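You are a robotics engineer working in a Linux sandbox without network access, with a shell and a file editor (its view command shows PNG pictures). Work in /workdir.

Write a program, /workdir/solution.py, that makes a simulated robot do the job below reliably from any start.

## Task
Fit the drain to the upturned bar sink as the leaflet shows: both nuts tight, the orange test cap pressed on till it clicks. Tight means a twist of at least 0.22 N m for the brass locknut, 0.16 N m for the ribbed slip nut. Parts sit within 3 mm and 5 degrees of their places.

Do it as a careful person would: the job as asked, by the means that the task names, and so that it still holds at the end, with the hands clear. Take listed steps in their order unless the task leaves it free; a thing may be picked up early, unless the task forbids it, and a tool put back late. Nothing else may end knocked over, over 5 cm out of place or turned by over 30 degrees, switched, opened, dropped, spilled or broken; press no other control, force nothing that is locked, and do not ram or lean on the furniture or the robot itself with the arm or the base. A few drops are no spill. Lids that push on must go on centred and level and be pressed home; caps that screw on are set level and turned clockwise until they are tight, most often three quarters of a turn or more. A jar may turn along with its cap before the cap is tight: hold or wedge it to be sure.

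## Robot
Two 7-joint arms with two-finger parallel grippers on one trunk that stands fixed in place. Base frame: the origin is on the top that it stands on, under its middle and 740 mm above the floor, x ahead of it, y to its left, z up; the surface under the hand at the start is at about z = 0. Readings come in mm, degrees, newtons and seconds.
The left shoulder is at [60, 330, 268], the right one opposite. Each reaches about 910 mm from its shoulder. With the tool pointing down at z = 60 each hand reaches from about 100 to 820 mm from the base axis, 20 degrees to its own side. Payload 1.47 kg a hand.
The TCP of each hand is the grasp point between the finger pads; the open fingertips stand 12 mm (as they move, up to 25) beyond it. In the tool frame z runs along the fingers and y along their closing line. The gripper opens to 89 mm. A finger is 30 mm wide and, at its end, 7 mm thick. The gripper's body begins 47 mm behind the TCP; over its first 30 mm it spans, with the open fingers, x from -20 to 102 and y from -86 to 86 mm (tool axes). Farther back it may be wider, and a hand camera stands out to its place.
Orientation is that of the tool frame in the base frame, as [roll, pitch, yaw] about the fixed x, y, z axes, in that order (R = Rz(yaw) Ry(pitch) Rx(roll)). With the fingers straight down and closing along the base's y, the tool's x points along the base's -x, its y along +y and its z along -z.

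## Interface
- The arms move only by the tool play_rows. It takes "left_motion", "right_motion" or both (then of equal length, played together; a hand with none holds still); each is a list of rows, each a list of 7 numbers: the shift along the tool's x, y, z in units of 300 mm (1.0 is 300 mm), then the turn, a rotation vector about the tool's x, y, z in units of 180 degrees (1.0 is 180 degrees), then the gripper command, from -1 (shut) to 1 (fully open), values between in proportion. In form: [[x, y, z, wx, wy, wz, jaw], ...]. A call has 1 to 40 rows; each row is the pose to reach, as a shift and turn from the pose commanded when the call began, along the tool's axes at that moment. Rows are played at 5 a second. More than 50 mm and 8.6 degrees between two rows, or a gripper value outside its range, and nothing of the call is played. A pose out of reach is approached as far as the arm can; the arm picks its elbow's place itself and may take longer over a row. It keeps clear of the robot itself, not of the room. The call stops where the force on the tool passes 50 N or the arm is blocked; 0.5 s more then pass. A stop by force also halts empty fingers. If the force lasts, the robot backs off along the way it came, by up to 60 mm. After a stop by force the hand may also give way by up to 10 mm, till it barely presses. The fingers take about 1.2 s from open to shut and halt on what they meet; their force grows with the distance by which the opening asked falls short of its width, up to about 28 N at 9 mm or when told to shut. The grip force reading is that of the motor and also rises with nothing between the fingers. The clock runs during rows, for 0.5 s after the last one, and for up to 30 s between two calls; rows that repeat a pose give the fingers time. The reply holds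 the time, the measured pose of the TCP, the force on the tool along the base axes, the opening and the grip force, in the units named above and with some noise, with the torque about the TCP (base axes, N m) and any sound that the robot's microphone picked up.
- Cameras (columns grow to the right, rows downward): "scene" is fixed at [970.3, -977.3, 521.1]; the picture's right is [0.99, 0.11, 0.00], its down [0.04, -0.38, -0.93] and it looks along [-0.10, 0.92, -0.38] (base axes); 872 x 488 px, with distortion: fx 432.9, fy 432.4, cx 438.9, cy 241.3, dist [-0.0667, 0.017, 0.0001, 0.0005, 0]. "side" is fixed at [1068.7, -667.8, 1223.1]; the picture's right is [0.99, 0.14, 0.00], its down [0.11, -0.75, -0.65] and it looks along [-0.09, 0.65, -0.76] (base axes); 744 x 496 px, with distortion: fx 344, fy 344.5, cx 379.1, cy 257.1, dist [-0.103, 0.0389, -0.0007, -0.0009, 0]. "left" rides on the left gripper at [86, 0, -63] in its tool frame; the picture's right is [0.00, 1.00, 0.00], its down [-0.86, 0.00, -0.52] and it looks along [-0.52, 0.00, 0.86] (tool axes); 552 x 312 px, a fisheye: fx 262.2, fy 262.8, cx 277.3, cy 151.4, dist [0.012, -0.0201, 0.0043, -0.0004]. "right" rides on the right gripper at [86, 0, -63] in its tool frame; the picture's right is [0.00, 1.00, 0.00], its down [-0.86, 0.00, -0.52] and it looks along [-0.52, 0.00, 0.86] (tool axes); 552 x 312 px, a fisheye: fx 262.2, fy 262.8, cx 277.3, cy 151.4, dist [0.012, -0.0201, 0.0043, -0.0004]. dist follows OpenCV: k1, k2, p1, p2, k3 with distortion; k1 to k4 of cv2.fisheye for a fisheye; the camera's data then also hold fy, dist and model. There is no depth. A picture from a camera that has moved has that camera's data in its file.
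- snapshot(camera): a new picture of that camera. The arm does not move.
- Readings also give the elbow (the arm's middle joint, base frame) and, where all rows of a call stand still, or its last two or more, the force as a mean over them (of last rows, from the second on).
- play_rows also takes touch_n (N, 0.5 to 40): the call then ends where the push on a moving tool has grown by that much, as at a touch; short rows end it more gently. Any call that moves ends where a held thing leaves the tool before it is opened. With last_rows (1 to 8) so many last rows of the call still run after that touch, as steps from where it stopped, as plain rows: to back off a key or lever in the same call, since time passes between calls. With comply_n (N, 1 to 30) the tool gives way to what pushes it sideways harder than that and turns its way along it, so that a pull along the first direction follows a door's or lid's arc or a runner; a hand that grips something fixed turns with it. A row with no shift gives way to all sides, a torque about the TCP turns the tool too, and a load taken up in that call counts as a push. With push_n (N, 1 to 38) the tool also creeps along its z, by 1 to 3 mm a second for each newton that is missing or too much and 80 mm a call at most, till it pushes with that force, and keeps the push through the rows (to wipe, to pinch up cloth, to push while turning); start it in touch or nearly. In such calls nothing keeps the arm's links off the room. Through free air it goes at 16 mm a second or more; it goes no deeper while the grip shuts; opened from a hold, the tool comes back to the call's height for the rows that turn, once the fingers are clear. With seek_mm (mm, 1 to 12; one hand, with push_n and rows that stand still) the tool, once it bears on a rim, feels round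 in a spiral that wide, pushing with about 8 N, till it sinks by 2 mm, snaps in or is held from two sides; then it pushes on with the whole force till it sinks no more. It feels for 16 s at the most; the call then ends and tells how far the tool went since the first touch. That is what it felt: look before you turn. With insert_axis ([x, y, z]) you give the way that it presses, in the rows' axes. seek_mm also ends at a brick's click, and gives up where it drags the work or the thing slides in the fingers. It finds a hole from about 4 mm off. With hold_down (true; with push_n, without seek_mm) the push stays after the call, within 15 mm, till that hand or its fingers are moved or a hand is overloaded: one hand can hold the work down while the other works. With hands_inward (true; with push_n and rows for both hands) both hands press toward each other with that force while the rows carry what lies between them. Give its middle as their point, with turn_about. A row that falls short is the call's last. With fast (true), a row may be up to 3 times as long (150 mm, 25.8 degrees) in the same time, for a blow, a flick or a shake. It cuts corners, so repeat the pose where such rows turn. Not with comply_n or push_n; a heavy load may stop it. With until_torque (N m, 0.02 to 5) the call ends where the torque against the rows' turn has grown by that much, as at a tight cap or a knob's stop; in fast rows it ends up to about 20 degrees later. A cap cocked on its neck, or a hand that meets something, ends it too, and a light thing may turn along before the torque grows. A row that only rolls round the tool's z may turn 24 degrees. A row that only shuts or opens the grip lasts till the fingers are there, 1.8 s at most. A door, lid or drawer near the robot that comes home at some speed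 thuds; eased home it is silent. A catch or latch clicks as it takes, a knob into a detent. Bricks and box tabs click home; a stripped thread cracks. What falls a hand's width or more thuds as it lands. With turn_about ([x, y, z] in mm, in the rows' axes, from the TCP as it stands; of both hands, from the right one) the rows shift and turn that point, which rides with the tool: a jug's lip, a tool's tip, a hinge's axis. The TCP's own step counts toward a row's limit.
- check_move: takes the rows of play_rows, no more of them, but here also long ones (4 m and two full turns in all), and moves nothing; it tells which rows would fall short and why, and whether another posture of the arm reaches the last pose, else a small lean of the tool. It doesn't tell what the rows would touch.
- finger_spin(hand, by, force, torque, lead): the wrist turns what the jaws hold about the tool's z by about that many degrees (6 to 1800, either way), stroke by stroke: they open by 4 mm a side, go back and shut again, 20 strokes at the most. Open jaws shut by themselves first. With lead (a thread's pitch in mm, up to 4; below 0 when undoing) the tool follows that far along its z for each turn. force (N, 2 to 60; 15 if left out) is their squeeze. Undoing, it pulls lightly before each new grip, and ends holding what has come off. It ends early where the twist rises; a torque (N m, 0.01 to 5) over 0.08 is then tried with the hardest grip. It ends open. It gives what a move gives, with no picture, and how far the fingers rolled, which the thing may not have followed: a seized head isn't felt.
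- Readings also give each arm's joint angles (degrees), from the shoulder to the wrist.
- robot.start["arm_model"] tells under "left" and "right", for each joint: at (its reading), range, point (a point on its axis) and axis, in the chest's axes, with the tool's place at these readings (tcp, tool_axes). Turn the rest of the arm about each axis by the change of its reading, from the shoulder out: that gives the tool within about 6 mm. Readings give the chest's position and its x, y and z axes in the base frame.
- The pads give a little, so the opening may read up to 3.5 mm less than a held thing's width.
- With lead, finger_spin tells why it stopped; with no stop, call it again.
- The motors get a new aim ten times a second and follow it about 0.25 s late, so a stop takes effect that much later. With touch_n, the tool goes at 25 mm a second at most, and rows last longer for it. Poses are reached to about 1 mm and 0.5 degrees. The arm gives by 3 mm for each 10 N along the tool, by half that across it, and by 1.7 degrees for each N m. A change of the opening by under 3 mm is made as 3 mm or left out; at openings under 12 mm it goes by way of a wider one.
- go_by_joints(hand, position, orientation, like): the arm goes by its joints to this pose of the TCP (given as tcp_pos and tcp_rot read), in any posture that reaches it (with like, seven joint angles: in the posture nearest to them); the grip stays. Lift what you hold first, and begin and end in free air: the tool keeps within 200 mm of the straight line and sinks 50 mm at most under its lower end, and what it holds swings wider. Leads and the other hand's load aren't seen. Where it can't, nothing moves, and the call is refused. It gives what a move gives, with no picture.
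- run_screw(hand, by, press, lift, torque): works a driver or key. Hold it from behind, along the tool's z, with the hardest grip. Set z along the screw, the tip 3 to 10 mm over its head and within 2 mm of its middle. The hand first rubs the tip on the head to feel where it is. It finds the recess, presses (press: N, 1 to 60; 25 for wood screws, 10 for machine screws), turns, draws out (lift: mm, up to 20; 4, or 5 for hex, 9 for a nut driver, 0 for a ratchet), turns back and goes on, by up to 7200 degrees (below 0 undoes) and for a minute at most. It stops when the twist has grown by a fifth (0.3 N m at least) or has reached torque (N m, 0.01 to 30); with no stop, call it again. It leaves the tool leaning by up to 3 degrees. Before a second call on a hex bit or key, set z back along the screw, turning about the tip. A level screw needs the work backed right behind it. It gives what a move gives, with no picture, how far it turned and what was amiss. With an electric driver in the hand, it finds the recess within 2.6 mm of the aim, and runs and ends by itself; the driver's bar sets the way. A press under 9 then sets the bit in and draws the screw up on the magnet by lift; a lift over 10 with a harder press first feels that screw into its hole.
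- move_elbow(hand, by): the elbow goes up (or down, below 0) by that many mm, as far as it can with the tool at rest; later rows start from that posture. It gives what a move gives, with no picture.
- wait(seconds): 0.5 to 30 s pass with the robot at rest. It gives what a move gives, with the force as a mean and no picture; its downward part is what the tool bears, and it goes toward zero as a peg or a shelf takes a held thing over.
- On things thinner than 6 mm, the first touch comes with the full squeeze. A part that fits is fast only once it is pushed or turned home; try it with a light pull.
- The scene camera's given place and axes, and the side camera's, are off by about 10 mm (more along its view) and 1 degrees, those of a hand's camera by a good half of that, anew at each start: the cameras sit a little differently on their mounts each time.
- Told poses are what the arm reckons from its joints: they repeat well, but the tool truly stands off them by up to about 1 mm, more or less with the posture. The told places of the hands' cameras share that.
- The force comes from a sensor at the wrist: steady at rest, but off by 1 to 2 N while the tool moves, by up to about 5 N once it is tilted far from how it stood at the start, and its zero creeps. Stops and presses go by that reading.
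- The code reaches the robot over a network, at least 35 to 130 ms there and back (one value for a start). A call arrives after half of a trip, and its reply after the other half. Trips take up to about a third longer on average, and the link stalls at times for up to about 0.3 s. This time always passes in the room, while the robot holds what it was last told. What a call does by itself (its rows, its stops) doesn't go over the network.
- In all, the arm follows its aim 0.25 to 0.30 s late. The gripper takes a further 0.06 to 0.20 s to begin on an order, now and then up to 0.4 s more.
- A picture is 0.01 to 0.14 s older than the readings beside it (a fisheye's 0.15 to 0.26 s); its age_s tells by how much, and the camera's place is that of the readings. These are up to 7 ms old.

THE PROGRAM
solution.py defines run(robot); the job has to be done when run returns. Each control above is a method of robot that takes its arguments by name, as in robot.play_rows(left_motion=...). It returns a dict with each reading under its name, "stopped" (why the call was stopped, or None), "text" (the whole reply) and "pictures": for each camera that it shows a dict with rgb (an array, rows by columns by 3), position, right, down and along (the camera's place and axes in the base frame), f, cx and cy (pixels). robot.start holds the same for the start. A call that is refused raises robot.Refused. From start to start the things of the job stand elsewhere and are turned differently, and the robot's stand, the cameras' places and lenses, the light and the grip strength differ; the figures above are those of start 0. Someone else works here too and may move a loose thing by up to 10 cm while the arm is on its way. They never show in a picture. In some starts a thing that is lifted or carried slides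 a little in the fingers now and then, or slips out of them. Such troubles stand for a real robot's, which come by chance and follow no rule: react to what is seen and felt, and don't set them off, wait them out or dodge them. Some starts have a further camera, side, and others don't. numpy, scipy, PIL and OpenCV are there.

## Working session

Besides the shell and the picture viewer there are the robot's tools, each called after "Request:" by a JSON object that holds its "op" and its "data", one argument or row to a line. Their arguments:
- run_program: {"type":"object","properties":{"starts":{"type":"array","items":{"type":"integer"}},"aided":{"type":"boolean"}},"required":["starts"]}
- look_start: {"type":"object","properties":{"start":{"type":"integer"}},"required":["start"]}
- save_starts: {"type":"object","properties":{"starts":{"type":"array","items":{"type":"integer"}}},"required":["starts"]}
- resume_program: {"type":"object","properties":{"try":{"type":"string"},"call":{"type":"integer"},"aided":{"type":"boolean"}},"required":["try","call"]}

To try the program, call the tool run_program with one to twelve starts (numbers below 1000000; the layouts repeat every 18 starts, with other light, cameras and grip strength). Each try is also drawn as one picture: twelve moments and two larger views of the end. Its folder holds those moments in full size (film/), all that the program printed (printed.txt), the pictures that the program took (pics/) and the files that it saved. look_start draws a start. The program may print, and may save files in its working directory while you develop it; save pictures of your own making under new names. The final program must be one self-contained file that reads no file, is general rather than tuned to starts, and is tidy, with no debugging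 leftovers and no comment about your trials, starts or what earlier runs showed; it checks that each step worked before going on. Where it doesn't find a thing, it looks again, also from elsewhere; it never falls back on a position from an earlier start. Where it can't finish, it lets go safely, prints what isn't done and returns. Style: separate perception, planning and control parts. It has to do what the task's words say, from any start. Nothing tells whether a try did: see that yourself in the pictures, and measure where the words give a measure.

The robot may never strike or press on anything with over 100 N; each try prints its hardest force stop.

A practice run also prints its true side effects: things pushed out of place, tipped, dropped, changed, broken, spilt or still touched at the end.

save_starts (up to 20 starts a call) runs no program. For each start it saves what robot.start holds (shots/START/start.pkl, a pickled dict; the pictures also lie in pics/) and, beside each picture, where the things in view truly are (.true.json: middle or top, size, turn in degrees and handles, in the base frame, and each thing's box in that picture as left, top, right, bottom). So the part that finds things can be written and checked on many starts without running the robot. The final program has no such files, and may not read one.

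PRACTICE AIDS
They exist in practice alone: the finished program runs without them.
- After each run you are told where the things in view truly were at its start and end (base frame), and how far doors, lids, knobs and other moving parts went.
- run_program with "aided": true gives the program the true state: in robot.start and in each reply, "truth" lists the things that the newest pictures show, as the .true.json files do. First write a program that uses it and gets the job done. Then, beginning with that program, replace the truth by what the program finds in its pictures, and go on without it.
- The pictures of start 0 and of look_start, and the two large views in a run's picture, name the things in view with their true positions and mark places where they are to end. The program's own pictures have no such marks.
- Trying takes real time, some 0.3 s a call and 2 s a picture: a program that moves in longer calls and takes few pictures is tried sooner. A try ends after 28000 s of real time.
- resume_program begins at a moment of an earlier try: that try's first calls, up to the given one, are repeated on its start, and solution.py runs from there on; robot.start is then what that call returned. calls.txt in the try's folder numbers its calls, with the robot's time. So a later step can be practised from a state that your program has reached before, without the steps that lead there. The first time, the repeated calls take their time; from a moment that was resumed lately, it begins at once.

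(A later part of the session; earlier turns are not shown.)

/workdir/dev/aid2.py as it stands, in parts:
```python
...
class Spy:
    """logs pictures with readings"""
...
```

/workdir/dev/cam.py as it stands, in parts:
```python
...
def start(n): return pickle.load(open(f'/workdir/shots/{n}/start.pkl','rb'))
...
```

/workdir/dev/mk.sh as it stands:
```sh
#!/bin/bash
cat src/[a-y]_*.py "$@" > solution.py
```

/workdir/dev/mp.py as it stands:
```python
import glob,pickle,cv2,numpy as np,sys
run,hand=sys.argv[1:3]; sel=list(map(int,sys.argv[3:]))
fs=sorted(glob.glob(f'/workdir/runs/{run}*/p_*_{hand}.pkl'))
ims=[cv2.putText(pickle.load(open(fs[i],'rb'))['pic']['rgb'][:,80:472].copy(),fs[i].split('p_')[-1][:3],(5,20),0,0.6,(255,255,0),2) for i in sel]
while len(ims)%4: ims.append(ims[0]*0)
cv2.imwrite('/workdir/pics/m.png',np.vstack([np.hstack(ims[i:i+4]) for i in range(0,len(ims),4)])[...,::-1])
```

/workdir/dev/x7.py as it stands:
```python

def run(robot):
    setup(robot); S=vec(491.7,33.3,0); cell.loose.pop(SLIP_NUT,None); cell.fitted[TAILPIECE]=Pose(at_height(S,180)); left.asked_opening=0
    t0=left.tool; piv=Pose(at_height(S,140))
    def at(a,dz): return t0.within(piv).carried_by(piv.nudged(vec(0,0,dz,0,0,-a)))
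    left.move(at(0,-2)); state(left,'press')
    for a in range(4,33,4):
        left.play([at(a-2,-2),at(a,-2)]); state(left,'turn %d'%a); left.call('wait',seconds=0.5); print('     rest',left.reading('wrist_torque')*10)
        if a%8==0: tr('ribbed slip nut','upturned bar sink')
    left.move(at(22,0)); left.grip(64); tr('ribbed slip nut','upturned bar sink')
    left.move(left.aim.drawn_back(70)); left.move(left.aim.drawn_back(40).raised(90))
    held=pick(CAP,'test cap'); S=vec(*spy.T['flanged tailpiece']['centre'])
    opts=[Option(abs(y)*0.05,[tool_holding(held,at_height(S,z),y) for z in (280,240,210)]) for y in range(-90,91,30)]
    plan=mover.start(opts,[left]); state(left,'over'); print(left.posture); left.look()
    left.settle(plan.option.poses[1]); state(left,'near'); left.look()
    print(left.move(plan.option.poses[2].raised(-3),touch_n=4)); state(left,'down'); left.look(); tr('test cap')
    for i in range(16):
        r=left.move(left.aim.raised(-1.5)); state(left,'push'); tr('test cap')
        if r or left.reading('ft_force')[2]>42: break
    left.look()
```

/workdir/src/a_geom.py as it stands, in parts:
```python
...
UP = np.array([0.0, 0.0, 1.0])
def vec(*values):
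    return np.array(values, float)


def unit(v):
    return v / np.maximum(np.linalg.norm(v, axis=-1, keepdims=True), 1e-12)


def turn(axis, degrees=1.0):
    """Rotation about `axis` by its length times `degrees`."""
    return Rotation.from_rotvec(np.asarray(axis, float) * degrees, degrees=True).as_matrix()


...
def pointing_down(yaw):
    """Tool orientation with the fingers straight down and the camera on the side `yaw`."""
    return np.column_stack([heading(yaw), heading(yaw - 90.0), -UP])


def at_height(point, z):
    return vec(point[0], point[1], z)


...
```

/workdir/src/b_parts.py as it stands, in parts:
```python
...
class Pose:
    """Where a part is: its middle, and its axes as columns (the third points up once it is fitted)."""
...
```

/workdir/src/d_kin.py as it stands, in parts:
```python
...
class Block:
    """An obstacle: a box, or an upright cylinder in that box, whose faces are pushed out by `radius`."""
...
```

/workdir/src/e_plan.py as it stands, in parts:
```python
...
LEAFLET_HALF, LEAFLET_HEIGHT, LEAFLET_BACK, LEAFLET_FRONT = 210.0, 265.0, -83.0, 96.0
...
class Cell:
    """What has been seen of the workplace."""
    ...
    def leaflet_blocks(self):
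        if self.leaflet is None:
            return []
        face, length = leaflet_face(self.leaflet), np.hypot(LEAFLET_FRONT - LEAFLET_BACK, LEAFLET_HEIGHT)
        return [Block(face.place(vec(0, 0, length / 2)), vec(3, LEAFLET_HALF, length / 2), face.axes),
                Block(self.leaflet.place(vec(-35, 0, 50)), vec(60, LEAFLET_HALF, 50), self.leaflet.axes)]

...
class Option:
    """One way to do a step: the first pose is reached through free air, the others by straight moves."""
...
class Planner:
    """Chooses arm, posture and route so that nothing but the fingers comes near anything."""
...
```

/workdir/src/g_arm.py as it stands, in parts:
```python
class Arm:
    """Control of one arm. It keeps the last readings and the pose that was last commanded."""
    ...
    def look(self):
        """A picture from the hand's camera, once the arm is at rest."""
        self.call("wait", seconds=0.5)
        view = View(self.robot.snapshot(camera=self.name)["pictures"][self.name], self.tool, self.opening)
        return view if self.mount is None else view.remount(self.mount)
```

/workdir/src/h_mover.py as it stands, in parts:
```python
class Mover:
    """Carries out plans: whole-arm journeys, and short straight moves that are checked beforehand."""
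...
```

Request:
{"op": "resume_program", "data": {
  "try": "019_start0",
  "call": 319,
  "aided": true
}}

```text
start 0: the program ran to its end; ended at 607 s after 109 calls; force stops 0; side effects: drain test cap is still touched; picture: runs/020_start0/film.png
truly, at the start (base frame, mm): upturned bar sink middle [492.0, 37.0, 70.0], turned -74.0 degrees; rubber gasket middle [609.0, -223.0, 23.0], turned 101.0 degrees; friction ring middle [544.0, -308.0, 22.0], turned 101.0 degrees; tailpiece washer middle [474.0, 485.0, 6.0], turned 35.0 degrees; flanged tailpiece middle [472.0, 310.0, 47.0], turned 163.0 degrees; brass locknut middle [452.0, -255.0, 27.0], turned 101.0 degrees; ribbed slip nut middle [633.0, 443.0, 9.0], turned -54.0 degrees; test cap middle [346.0, 393.0, 10.0], turned -162.0 degrees; leaflet middle [199.0, -36.0, 133.0], turned 90.0 degrees; pipe board middle [490.0, 360.0, 15.0], turned 90.0 degrees; ring board middle [537.0, -273.0, 11.0], turned 101.0 degrees
truly, at the end (base frame, mm): upturned bar sink middle [492.0, 34.0, 70.0], turned -75.0 degrees; rubber gasket middle [493.0, 33.0, 102.0], turned 61.0 degrees; friction ring middle [492.0, 34.0, 105.0], turned 59.0 degrees; flanged tailpiece middle [492.0, 33.0, 180.0], turned 145.0 degrees; brass locknut middle [492.0, 34.0, 111.0], turned 76.0 degrees; ribbed slip nut middle [492.0, 34.0, 140.0], turned -85.0 degrees; test cap middle [492.0, 33.0, 212.0], turned 165.0 degrees; leaflet middle [199.0, -36.0, 133.0], turned 90.0 degrees; ring board middle [537.0, -273.0, 11.0], turned 101.0 degrees; pipe board middle [490.0, 360.0, 15.0], turned 90.0 degrees
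est cap [490.0, 33.0, 213.0] 167.0 0
push 590.0 [499.9  33.6 231.2] [-179.9   24.1   -0.1] F [0.4 0.6 3.6] T [0.07, -0.04, 0.0] w 38.9 26.4
   truth test cap [491.0, 33.0, 213.0] 167.0 0
push 591.0 [500.1  33.6 231.4] [-179.9   24.2   -0.1] F [-0.5  0.7  5.9] T [0.07, 0.02, 0.01] w 38.9 26.8
   truth test cap [491.0, 33.0, 213.0] 167.0 0
push 592.0 [500.   33.5 231.3] [-180.    24.    -0.1] F [0.2 0.8 7.4] T [0.09, 0.02, 0.0] w 38.9 26.5
   truth test cap [491.0, 33.0, 213.0] 167.0 0
push 593.1 [500.1  33.5 231.3] [-180.    24.    -0.1] F [-0.3  1.  10.7] T [0.11, 0.06, 0.01] w 38.9 27.1
   truth test cap [491.0, 33.0, 213.0] 167.0 0
push 594.1 [500.2  33.5 231.2] [-180.    24.1   -0.2] F [-0.9  1.2 12.6] T [0.13, 0.09, -0.02] w 38.9 27.3
   truth test cap [491.0, 33.0, 213.0] 167.0 0
push 595.1 [500.4  33.3 231.1] [179.9  24.1  -0.2] F [-1.7  1.7 16. ] T [0.12, 0.14, -0.02] w 38.9 27.3
   truth test cap [492.0, 33.0, 212.0] 167.0 0
   text play_rows 596.1 ['heard: snap']
push 596.1 [500.6  33.8 230.2] [-179.9   24.1   -0.1] F [-1.9  2.3 16.5] T [0.22, 0.2, -0.03] w 38.9 27.8
   truth test cap [492.0, 33.0, 212.0] 167.0 0
push 597.1 [500.9  33.8 230.1] [-180.    24.1   -0.2] F [-2.5  2.2 19.7] T [0.24, 0.23, -0.03] w 38.9 26.4
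   truth test cap [492.0, 33.0, 212.0] 167.0 0
push 598.1 [500.9  33.8 230.1] [-180.    23.9   -0.2] F [-1.8  2.3 21.2] T [0.23, 0.2, -0.04] w 38.9 27.0
   truth test cap [492.0, 33.0, 212.0] 167.0 0
push 599.1 [501.1  33.7 230. ] [179.9  23.9  -0.2] F [-2.6  2.6 24.4] T [0.23, 0.19, -0.01] w 38.9 26.7
   truth test cap [492.0, 33.0, 211.0] 167.0 0
push 600.1 [501.6  33.6 229.5] [179.9  23.8  -0.2] F [-2.9  2.7 25.6] T [0.23, 0.25, 0.0] w 38.9 26.8
   truth test cap [492.0, 33.0, 211.0] 166.0 0
push 601.1 [501.4  33.6 223.6] [179.8  23.9  -0.2] F [-0.1  1.4 18.1] T [0.12, 0.15, 0.0] w 38.4 27.2
   truth test cap [492.0, 33.0, 212.0] 165.0 0
push 602.1 [501.4  33.6 223.6] [179.8  24.   -0.2] F [-1.   1.7 21. ] T [0.13, 0.21, -0.02] w 38.4 27.1
   truth test cap [492.0, 33.0, 211.0] 165.0 0
push 603.1 [501.5  33.6 223.6] [179.8  24.   -0.3] F [-2.   2.1 24.3] T [0.17, 0.31, -0.02] w 38.4 26.5
   truth test cap [492.0, 33.0, 211.0] 165.0 0
push 604.2 [501.3  33.6 223.6] [179.8  23.9  -0.2] F [-0.7  2.1 25.9] T [0.17, 0.29, -0.03] w 38.4 26.7
   truth test cap [492.0, 33.0, 211.0] 165.0 0
push 605.2 [501.7  33.6 216.9] [179.8  24.   -0.2] F [-0.7  1.5 17.5] T [0.13, 0.19, -0.03] w 38.4 26.6
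   truth test cap [492.0, 33.0, 212.0] 165.0 0
```

```bash
cd /workdir && head -52 runs/020_start0/printed.txt | cut -c1-140; python dev/mp.py 020 left 0 1 2 4 5 6 7 8
```

```text
press 517.5 [497.2  27.  151.6] [-179.7   38.2  -49.9] F [-1.3 -2.9  3. ] T [0.11, -0.01, -0.24] w 50.7 26.9
turn 4 518.5 [496.8  26.7 151.6] [-179.7   38.1  -53. ] F [ 0.  -3.7  2.4] T [0.13, 0.06, 0.28] w 50.7 26.6
     rest [ 1.4 -0.1  2.4]
turn 8 520.7 [496.   26.2 151.6] [-179.5   38.1  -56.7] F [-1.4 -3.   3.2] T [0.12, -0.19, 0.31] w 50.7 26.7
     rest [ 1.4 -2.4  3.1]
   truth ribbed slip nut [492.0, 33.0, 140.0] -90.0 0
   truth upturned bar sink [492.0, 33.0, 70.0] -75.0 0
turn 12 523.0 [495.6  26.6 151.7] [-179.7   38.1  -60.3] F [-1.3 -2.4  3.3] T [0.12, -0.15, 0.61] w 50.7 27.3
     rest [ 1.2 -1.6  5. ]
turn 16 525.2 [495.4  27.1 151.6] [-179.9   38.1  -64.2] F [-1.  -1.3  3.9] T [0.06, 0.17, 0.62] w 50.7 27.7
     rest [0.9 0.7 5.6]
   truth ribbed slip nut [492.0, 34.0, 140.0] -93.0 0
   truth upturned bar sink [492.0, 34.0, 70.0] -75.0 0
turn 20 527.5 [494.9  26.4 151. ] [-179.8   38.2  -68.6] F [-0.3 -1.4  1.7] T [0.04, 0.05, 0.52] w 50.4 25.8
     rest [0.4 0.3 5. ]
turn 24 529.7 [494.7  25.6 151.1] [-179.7   38.1  -72.8] F [ 0.4 -2.   2.3] T [0.0, 0.05, 0.33] w 50.1 24.7
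     rest [0.1 0.4 2.8]
   truth ribbed slip nut [492.0, 34.0, 140.0] -93.0 0
   truth upturned bar sink [492.0, 34.0, 70.0] -75.0 0
turn 28 532.0 [493.9  25.9 150.8] [-179.9   38.1  -76.5] F [-0.5 -1.1  2.5] T [0.07, -0.03, 0.51] w 49.3 23.7
     rest [ 0.6 -0.3  4.9]
turn 32 534.2 [493.1  26.8 150.6] [-179.8   38.1  -79.9] F [-0.7 -0.1  3. ] T [0.1, 0.02, 0.87] w 49.6 24.7
     rest [1.  0.7 8.7]
   truth ribbed slip nut [492.0, 34.0, 140.0] -93.0 0
   truth upturned bar sink [492.0, 34.0, 70.0] -75.0 0
   truth ribbed slip nut [492.0, 34.0, 140.0] -85.0 0
   truth upturned bar sink [492.0, 34.0, 70.0] -75.0 0
   text play_rows 539.4 ['left hand out of reach, approached as far as the arm can: row 3 (row 3: the arm is stretched; short by 10.0 mm and
   text play_rows 540.3 ['left hand out of reach, approached as far as the arm can: row 1 (row 1: the arm is stretched; short by 22.0 mm and
above 549.3 [394.  420.  133.7] [179.7  24.1  29.9] F [-0.1 -0.1 -0.3] T [0.01, 0.0, 0.0] w 63.6 0.1
[-118.8  -18.7   96.9  127.9   21.2   76.2   -5.5]
near 556.4 [370.7 407.9  74.6] [-179.7   23.8   30.1] F [-0.1 -0.1 -0.3] T [0.0, -0.01, 0.01] w 54.9 0.0
None
down 560.3 [353.8 396.7  28.7] [-179.7   23.9   30.1] F [-0.2 -0.1 -0.1] T [0.03, -0.03, 0.02] w 54.9 0.0
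shut 563.6 [353.9 396.7  28.9] [-180.    24.    29.9] F [-0.3  0.  -0.1] T [0.01, -0.05, 0.02] w 38.9 27.4
   truth test cap [347.0, 392.0, 10.0] -163.0 0
held [ 0.1  0.6 20.7]
lift 566.2 [352.8 397.1  88.7] [-180.    24.    29.9] F [ 0.  -0.1 -0.6] T [0.01, 0.01, -0.01] w 38.9 27.1
   truth test cap [346.0, 392.0, 70.0] -163.0 0
over 578.5 [499.2  34.5 298.8] [-179.9   23.8    0. ] F [-0.7  0.1  0.2] T [-0.01, -0.1, 0.01] w 38.9 27.0
[-137.5  -33.2  156.5   60.6   21.9  110.4   23.6]
near 584.2 [499.4  33.4 258.8] [-179.8   23.6   -0.1] F [-0.1 -0.2 -0.3] T [0.03, -0.01, 0.0] w 38.9 27.3
stopped in row 2 (left hand): the force on the tool changed by as much as was asked; the commanded pose now lies on the row's line, as far a
down 587.6 [499.6  33.5 231.4] [-179.9   24.1   -0.1] F [0.3 0.3 1.3] T [0.06, -0.09, 0.0] w 38.9 27.1
   truth test cap [490.0, 33.0, 213.0] 167.0 0
push 590.0 [499.9  33.6 231.2] [-179.9   24.1   -0.1] F [0.4 0.6 3.6] T [0.07, -0.04, 0.0] w 38.9 26.4
   truth test cap [491.0, 33.0, 213.0] 167.0 0
push 591.0 [500.1  33.6 231.4] [-179.9   24.2   -0.1] F [-0.5  0.7  5.9] T [0.07, 0.02, 0.01] w 38.9 26.8
   truth test cap [491.0, 33.0, 213.0] 167.0 0
push 592.0 [500.   33.5 231.3] [-180.    24.    -0.1] F [0.2 0.8 7.4] T [0.09, 0.02, 0.0] w 38.9 26.5
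   truth test cap [491.0, 33.0, 213.0] 167.0 0
push 593.1 [500.1  33.5 231.3] [-180.    24.    -0.1] F [-0.3  1.  10.7] T [0.11, 0.06, 0.01] w 38.9 27.1
```

View /workdir/pics/m.png

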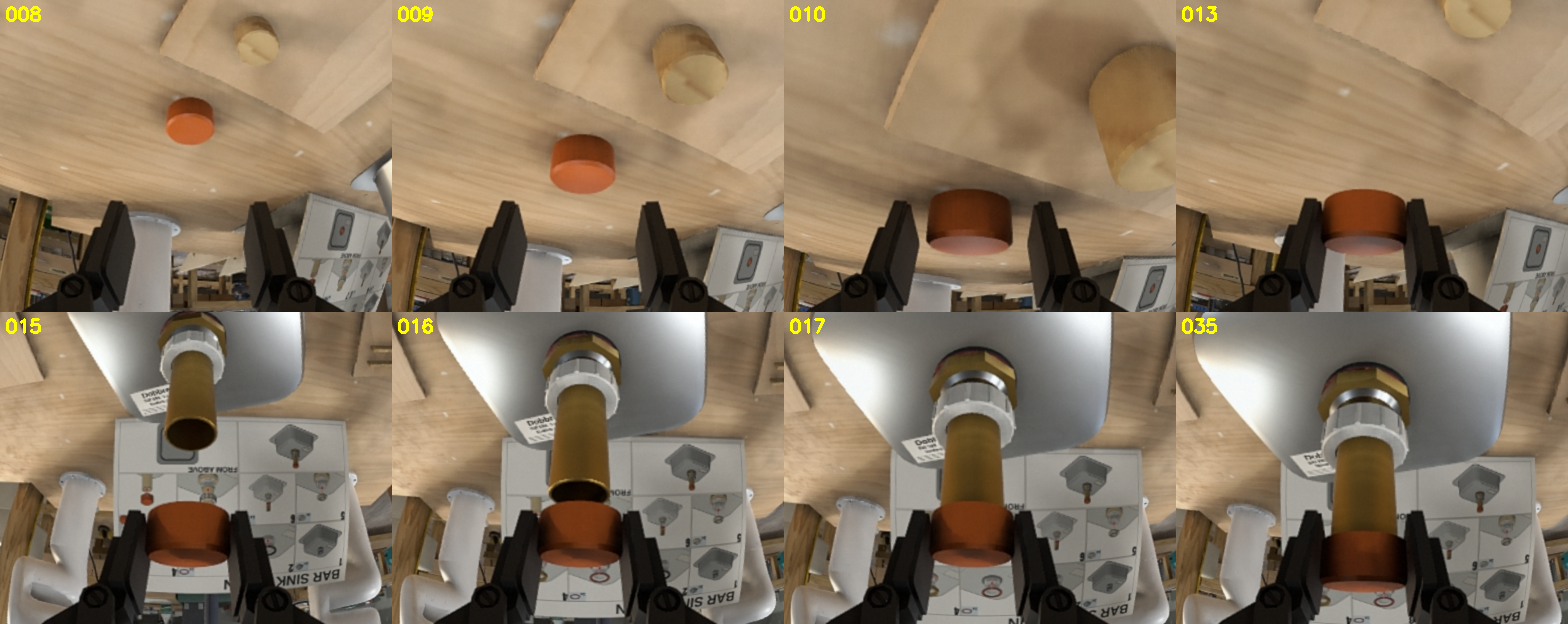

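```bash
cd /workdir && ls shots/4/pics shots/5/pics | tr '\n' ' ' && python - <<'E'
import cv2,numpy as np,glob
ims=[]
for s in (4,5):
    row=[cv2.imread(glob.glob(f'/workdir/shots/{s}/pics/*_{c}.png')[0]) for c in ('side','right')]
    row=[cv2.resize(i,(int(i.shape[1]*440/i.shape[0]),440),interpolation=cv2.INTER_CUBIC) for i in row]
    r=np.hstack(row); ims.append(cv2.copyMakeBorder(r,0,0,0,1600-r.shape[1],0))
cv2.imwrite('/workdir/pics/m.png',np.vstack(ims))
E
python - <<'E'
import sys; sys.path.insert(0,'/workdir/dev')
from cam import *
for s in range(18):
    st=start(s); print(s,{k:(v['rgb'].shape[:2],round(v['f']),v['model'][:4]) for k,v in st['pictures'].items()})
E
```

```text
shots/4/pics: 000_left.json 000_left.png 000_left.true.json 000_right.json 000_right.png 000_right.true.json 000_scene.json 000_scene.png 000_scene.true.json 000_side.json 000_side.png 000_side.true.json  shots/5/pics: 000_left.json 000_left.png 000_left.true.json 000_right.json 000_right.png 000_right.true.json 000_scene.json 000_scene.png 000_scene.true.json 000_side.json 000_side.png 000_side.true.json 0 {'scene': ((488, 872), 433, 'radi'), 'right': ((312, 552), 262, 'fish'), 'left': ((312, 552), 262, 'fish'), 'side': ((496, 744), 344, 'radi')}
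1 {'scene': ((488, 872), 435, 'radi'), 'right': ((312, 552), 262, 'fish'), 'left': ((312, 552), 262, 'fish'), 'side': ((496, 744), 403, 'radi')}
2 {'scene': ((488, 872), 543, 'radi'), 'right': ((312, 552), 262, 'fish'), 'left': ((312, 552), 262, 'fish'), 'side': ((496, 744), 324, 'radi')}
3 {'scene': ((488, 872), 465, 'radi'), 'right': ((312, 552), 262, 'fish'), 'left': ((312, 552), 262, 'fish'), 'side': ((496, 744), 368, 'radi')}
4 {'scene': ((488, 872), 432, 'radi'), 'right': ((312, 552), 262, 'fish'), 'left': ((312, 552), 262, 'fish'), 'side': ((496, 744), 621, 'radi')}
5 {'scene': ((488, 872), 402, 'radi'), 'right': ((312, 552), 262, 'fish'), 'left': ((312, 552), 262, 'fish'), 'side': ((496, 744), 621, 'radi')}
6 {'scene': ((488, 872), 393, 'radi'), 'right': ((312, 552), 262, 'fish'), 'left': ((312, 552), 262, 'fish'), 'side': ((496, 744), 355, 'radi')}
7 {'scene': ((488, 872), 619, 'radi'), 'right': ((312, 552), 262, 'fish'), 'left': ((312, 552), 262, 'fish'), 'side': ((496, 744), 331, 'radi')}
8 {'scene': ((488, 872), 527, 'radi'), 'right': ((312, 552), 262, 'fish'), 'left': ((312, 552), 262, 'fish'), 'side': ((496, 744), 361, 'radi')}
9 {'scene': ((488, 872), 619, 'radi'), 'right': ((312, 552), 262, 'fish'), 'left': ((312, 552), 262, 'fish'), 'side': ((496, 744), 352, 'radi')}
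10 {'scene': ((488, 872), 572, 'radi'), 'right': ((312, 552), 262, 'fish'), 'left': ((312, 552), 262, 'fish'), 'side': ((496, 744), 621, 'radi')}
11 {'scene': ((488, 872), 418, 'radi'), 'right': ((312, 552), 262, 'fish'), 'left': ((312, 552), 262, 'fish'), 'side': ((496, 744), 579, 'radi')}
12 {'scene': ((488, 872), 542, 'radi'), 'right': ((312, 552), 262, 'fish'), 'left': ((312, 552), 262, 'fish'), 'side': ((496, 744), 362, 'radi')}
13 {'scene': ((488, 872), 408, 'radi'), 'right': ((312, 552), 262, 'fish'), 'left': ((312, 552), 262, 'fish'), 'side': ((496, 744), 621, 'radi')}
14 {'scene': ((488, 872), 619, 'radi'), 'right': ((312, 552), 262, 'fish'), 'left': ((312, 552), 262, 'fish'), 'side': ((496, 744), 340, 'radi')}
15 {'scene': ((488, 872), 411, 'radi'), 'right': ((312, 552), 262, 'fish'), 'left': ((312, 552), 262, 'fish'), 'side': ((496, 744), 621, 'radi')}
16 {'scene': ((488, 872), 416, 'radi'), 'right': ((312, 552), 262, 'fish'), 'left': ((312, 552), 262, 'fish'), 'side': ((496, 744), 491, 'radi')}
17 {'scene': ((488, 872), 448, 'radi'), 'right': ((312, 552), 262, 'fish'), 'left': ((312, 552), 262, 'fish'), 'side': ((496, 744), 349, 'radi')}
```

View /workdir/pics/m.png

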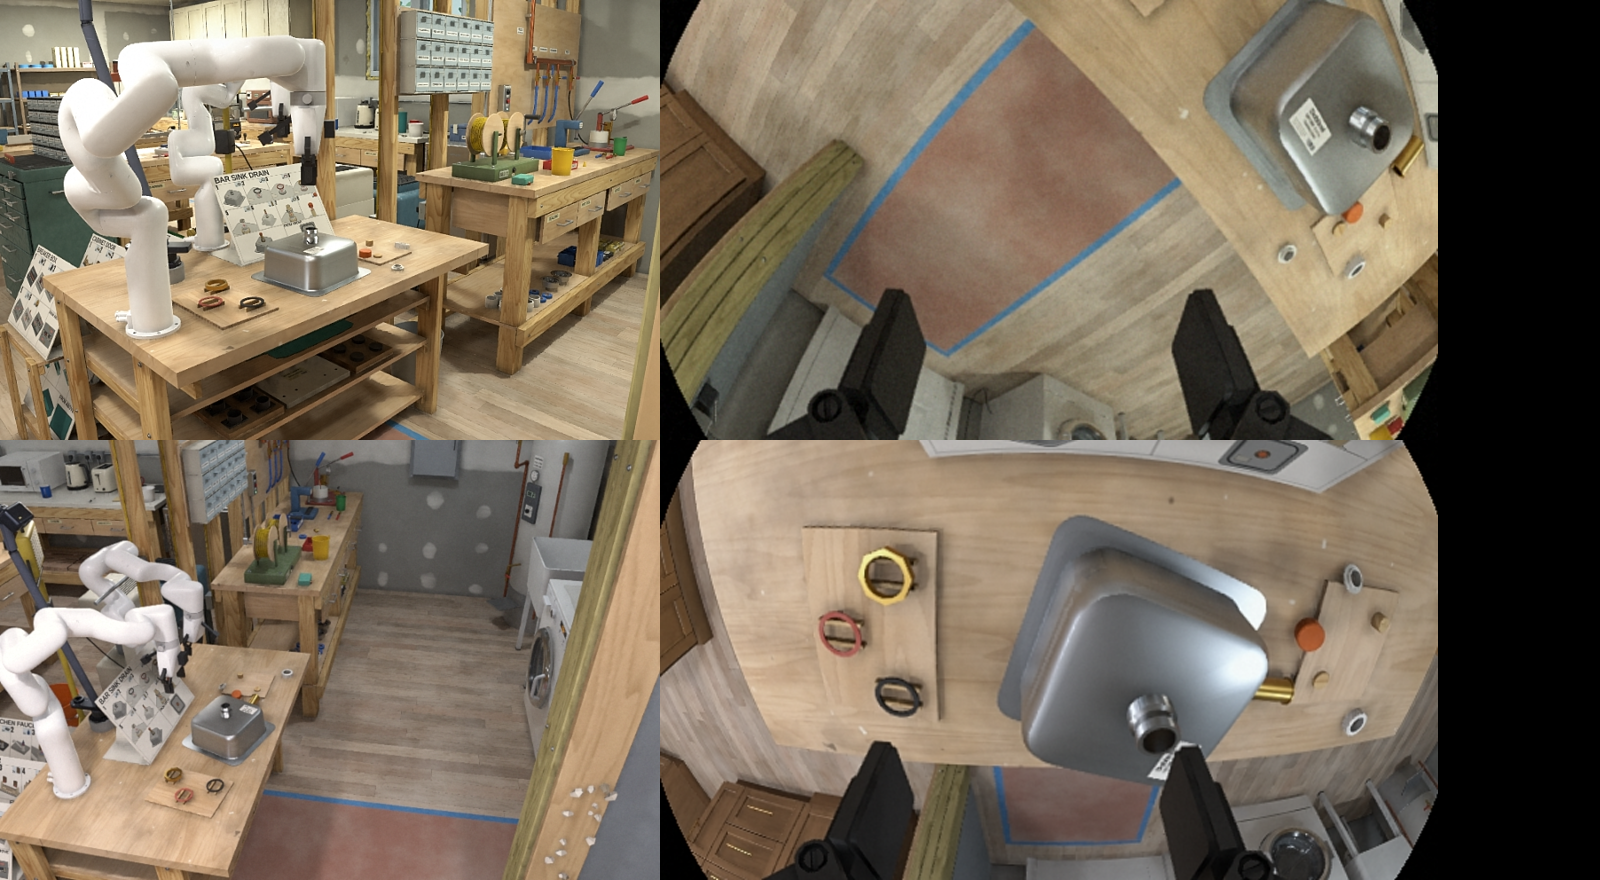

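```bash
cd /workdir && python - <<'E'
s=open('src/e_plan.py').read()
s=s.replace("""        if self.leaflet is None:
            return []
""","""        if self.leaflet is None:
            return [Block(vec(200, 15, 0), vec(100, 285, LEAFLET_HEIGHT + 5))]
""")
open('src/e_plan.py','w').write(s)
s=open('src/f_grasp.py').read()
s+='''

CAMERA_PLACE, CAMERA_AXIS = vec(86, 0, -63), unit(vec(-0.52, 0, 0.86))


def leaning(yaw, lean):
    """Tool orientation with the camera on the side `yaw`, and the fingers tipped towards that side by `lean`."""
    return pointing_down(yaw) @ turn((0, lean, 0))


def view_options(target, distance, yaw, lean, freedom=30):
    """Tool poses from which the hand's camera has the target in the middle, as near to the given view as may be."""
    options = []
    for turned, tipped, nearer in itertools.product(range(-freedom, freedom + 1, 15), (0, -12, 12, 24), (0, 0.12)):
        axes = leaning(yaw + turned, lean + tipped)
        tool = Pose(target - axes @ (CAMERA_PLACE + distance * (1 - nearer) * CAMERA_AXIS), axes)
        options.append(Option(0.3 * abs(turned) + 0.5 * abs(tipped) + 60 * nearer, [tool]))
    return options
'''
open('src/f_grasp.py','w').write(s)
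open('dev/x8.py','w').write('''
def run(robot):
    spy=Spy(robot); readings=dict(robot.start); cell=Cell()
    right,left=Arm(spy,readings,'right'),Arm(spy,readings,'left')
    planner=Planner(cell,[right,left]); mover=Mover(planner,robot.Refused); mover.make_room=lambda p:None
    def view(a,*k):
        t=time.process_time(); p=mover.start(view_options(*k),[a]); a.look(); print(k,'cost %.0f %.0f'%(p.cost,p.option.cost),a.tool.centre,a.posture,'%.1f'%(time.process_time()-t))
    view(right,vec(400,0,0),640,90,31,15)
    view(right,vec(480,-20,0),640,0,31,15)
    S=at_height(spy.T['upturned bar sink']['centre'],140); L=spy.T['leaflet']
    cell.leaflet=Pose(at_height(L['centre'],0),turn(UP,L['yaw']-90)); cell.sink=Pose(S,turn(UP,spy.T['upturned bar sink']['yaw']))
    for k in ((300,0,24),(190,-70,0),(190,20,0),(190,110,12)): view(right,S,*k)
''')
E
dev/mk.sh dev/aid2.py dev/x8.py
```

```text
(no output)
```

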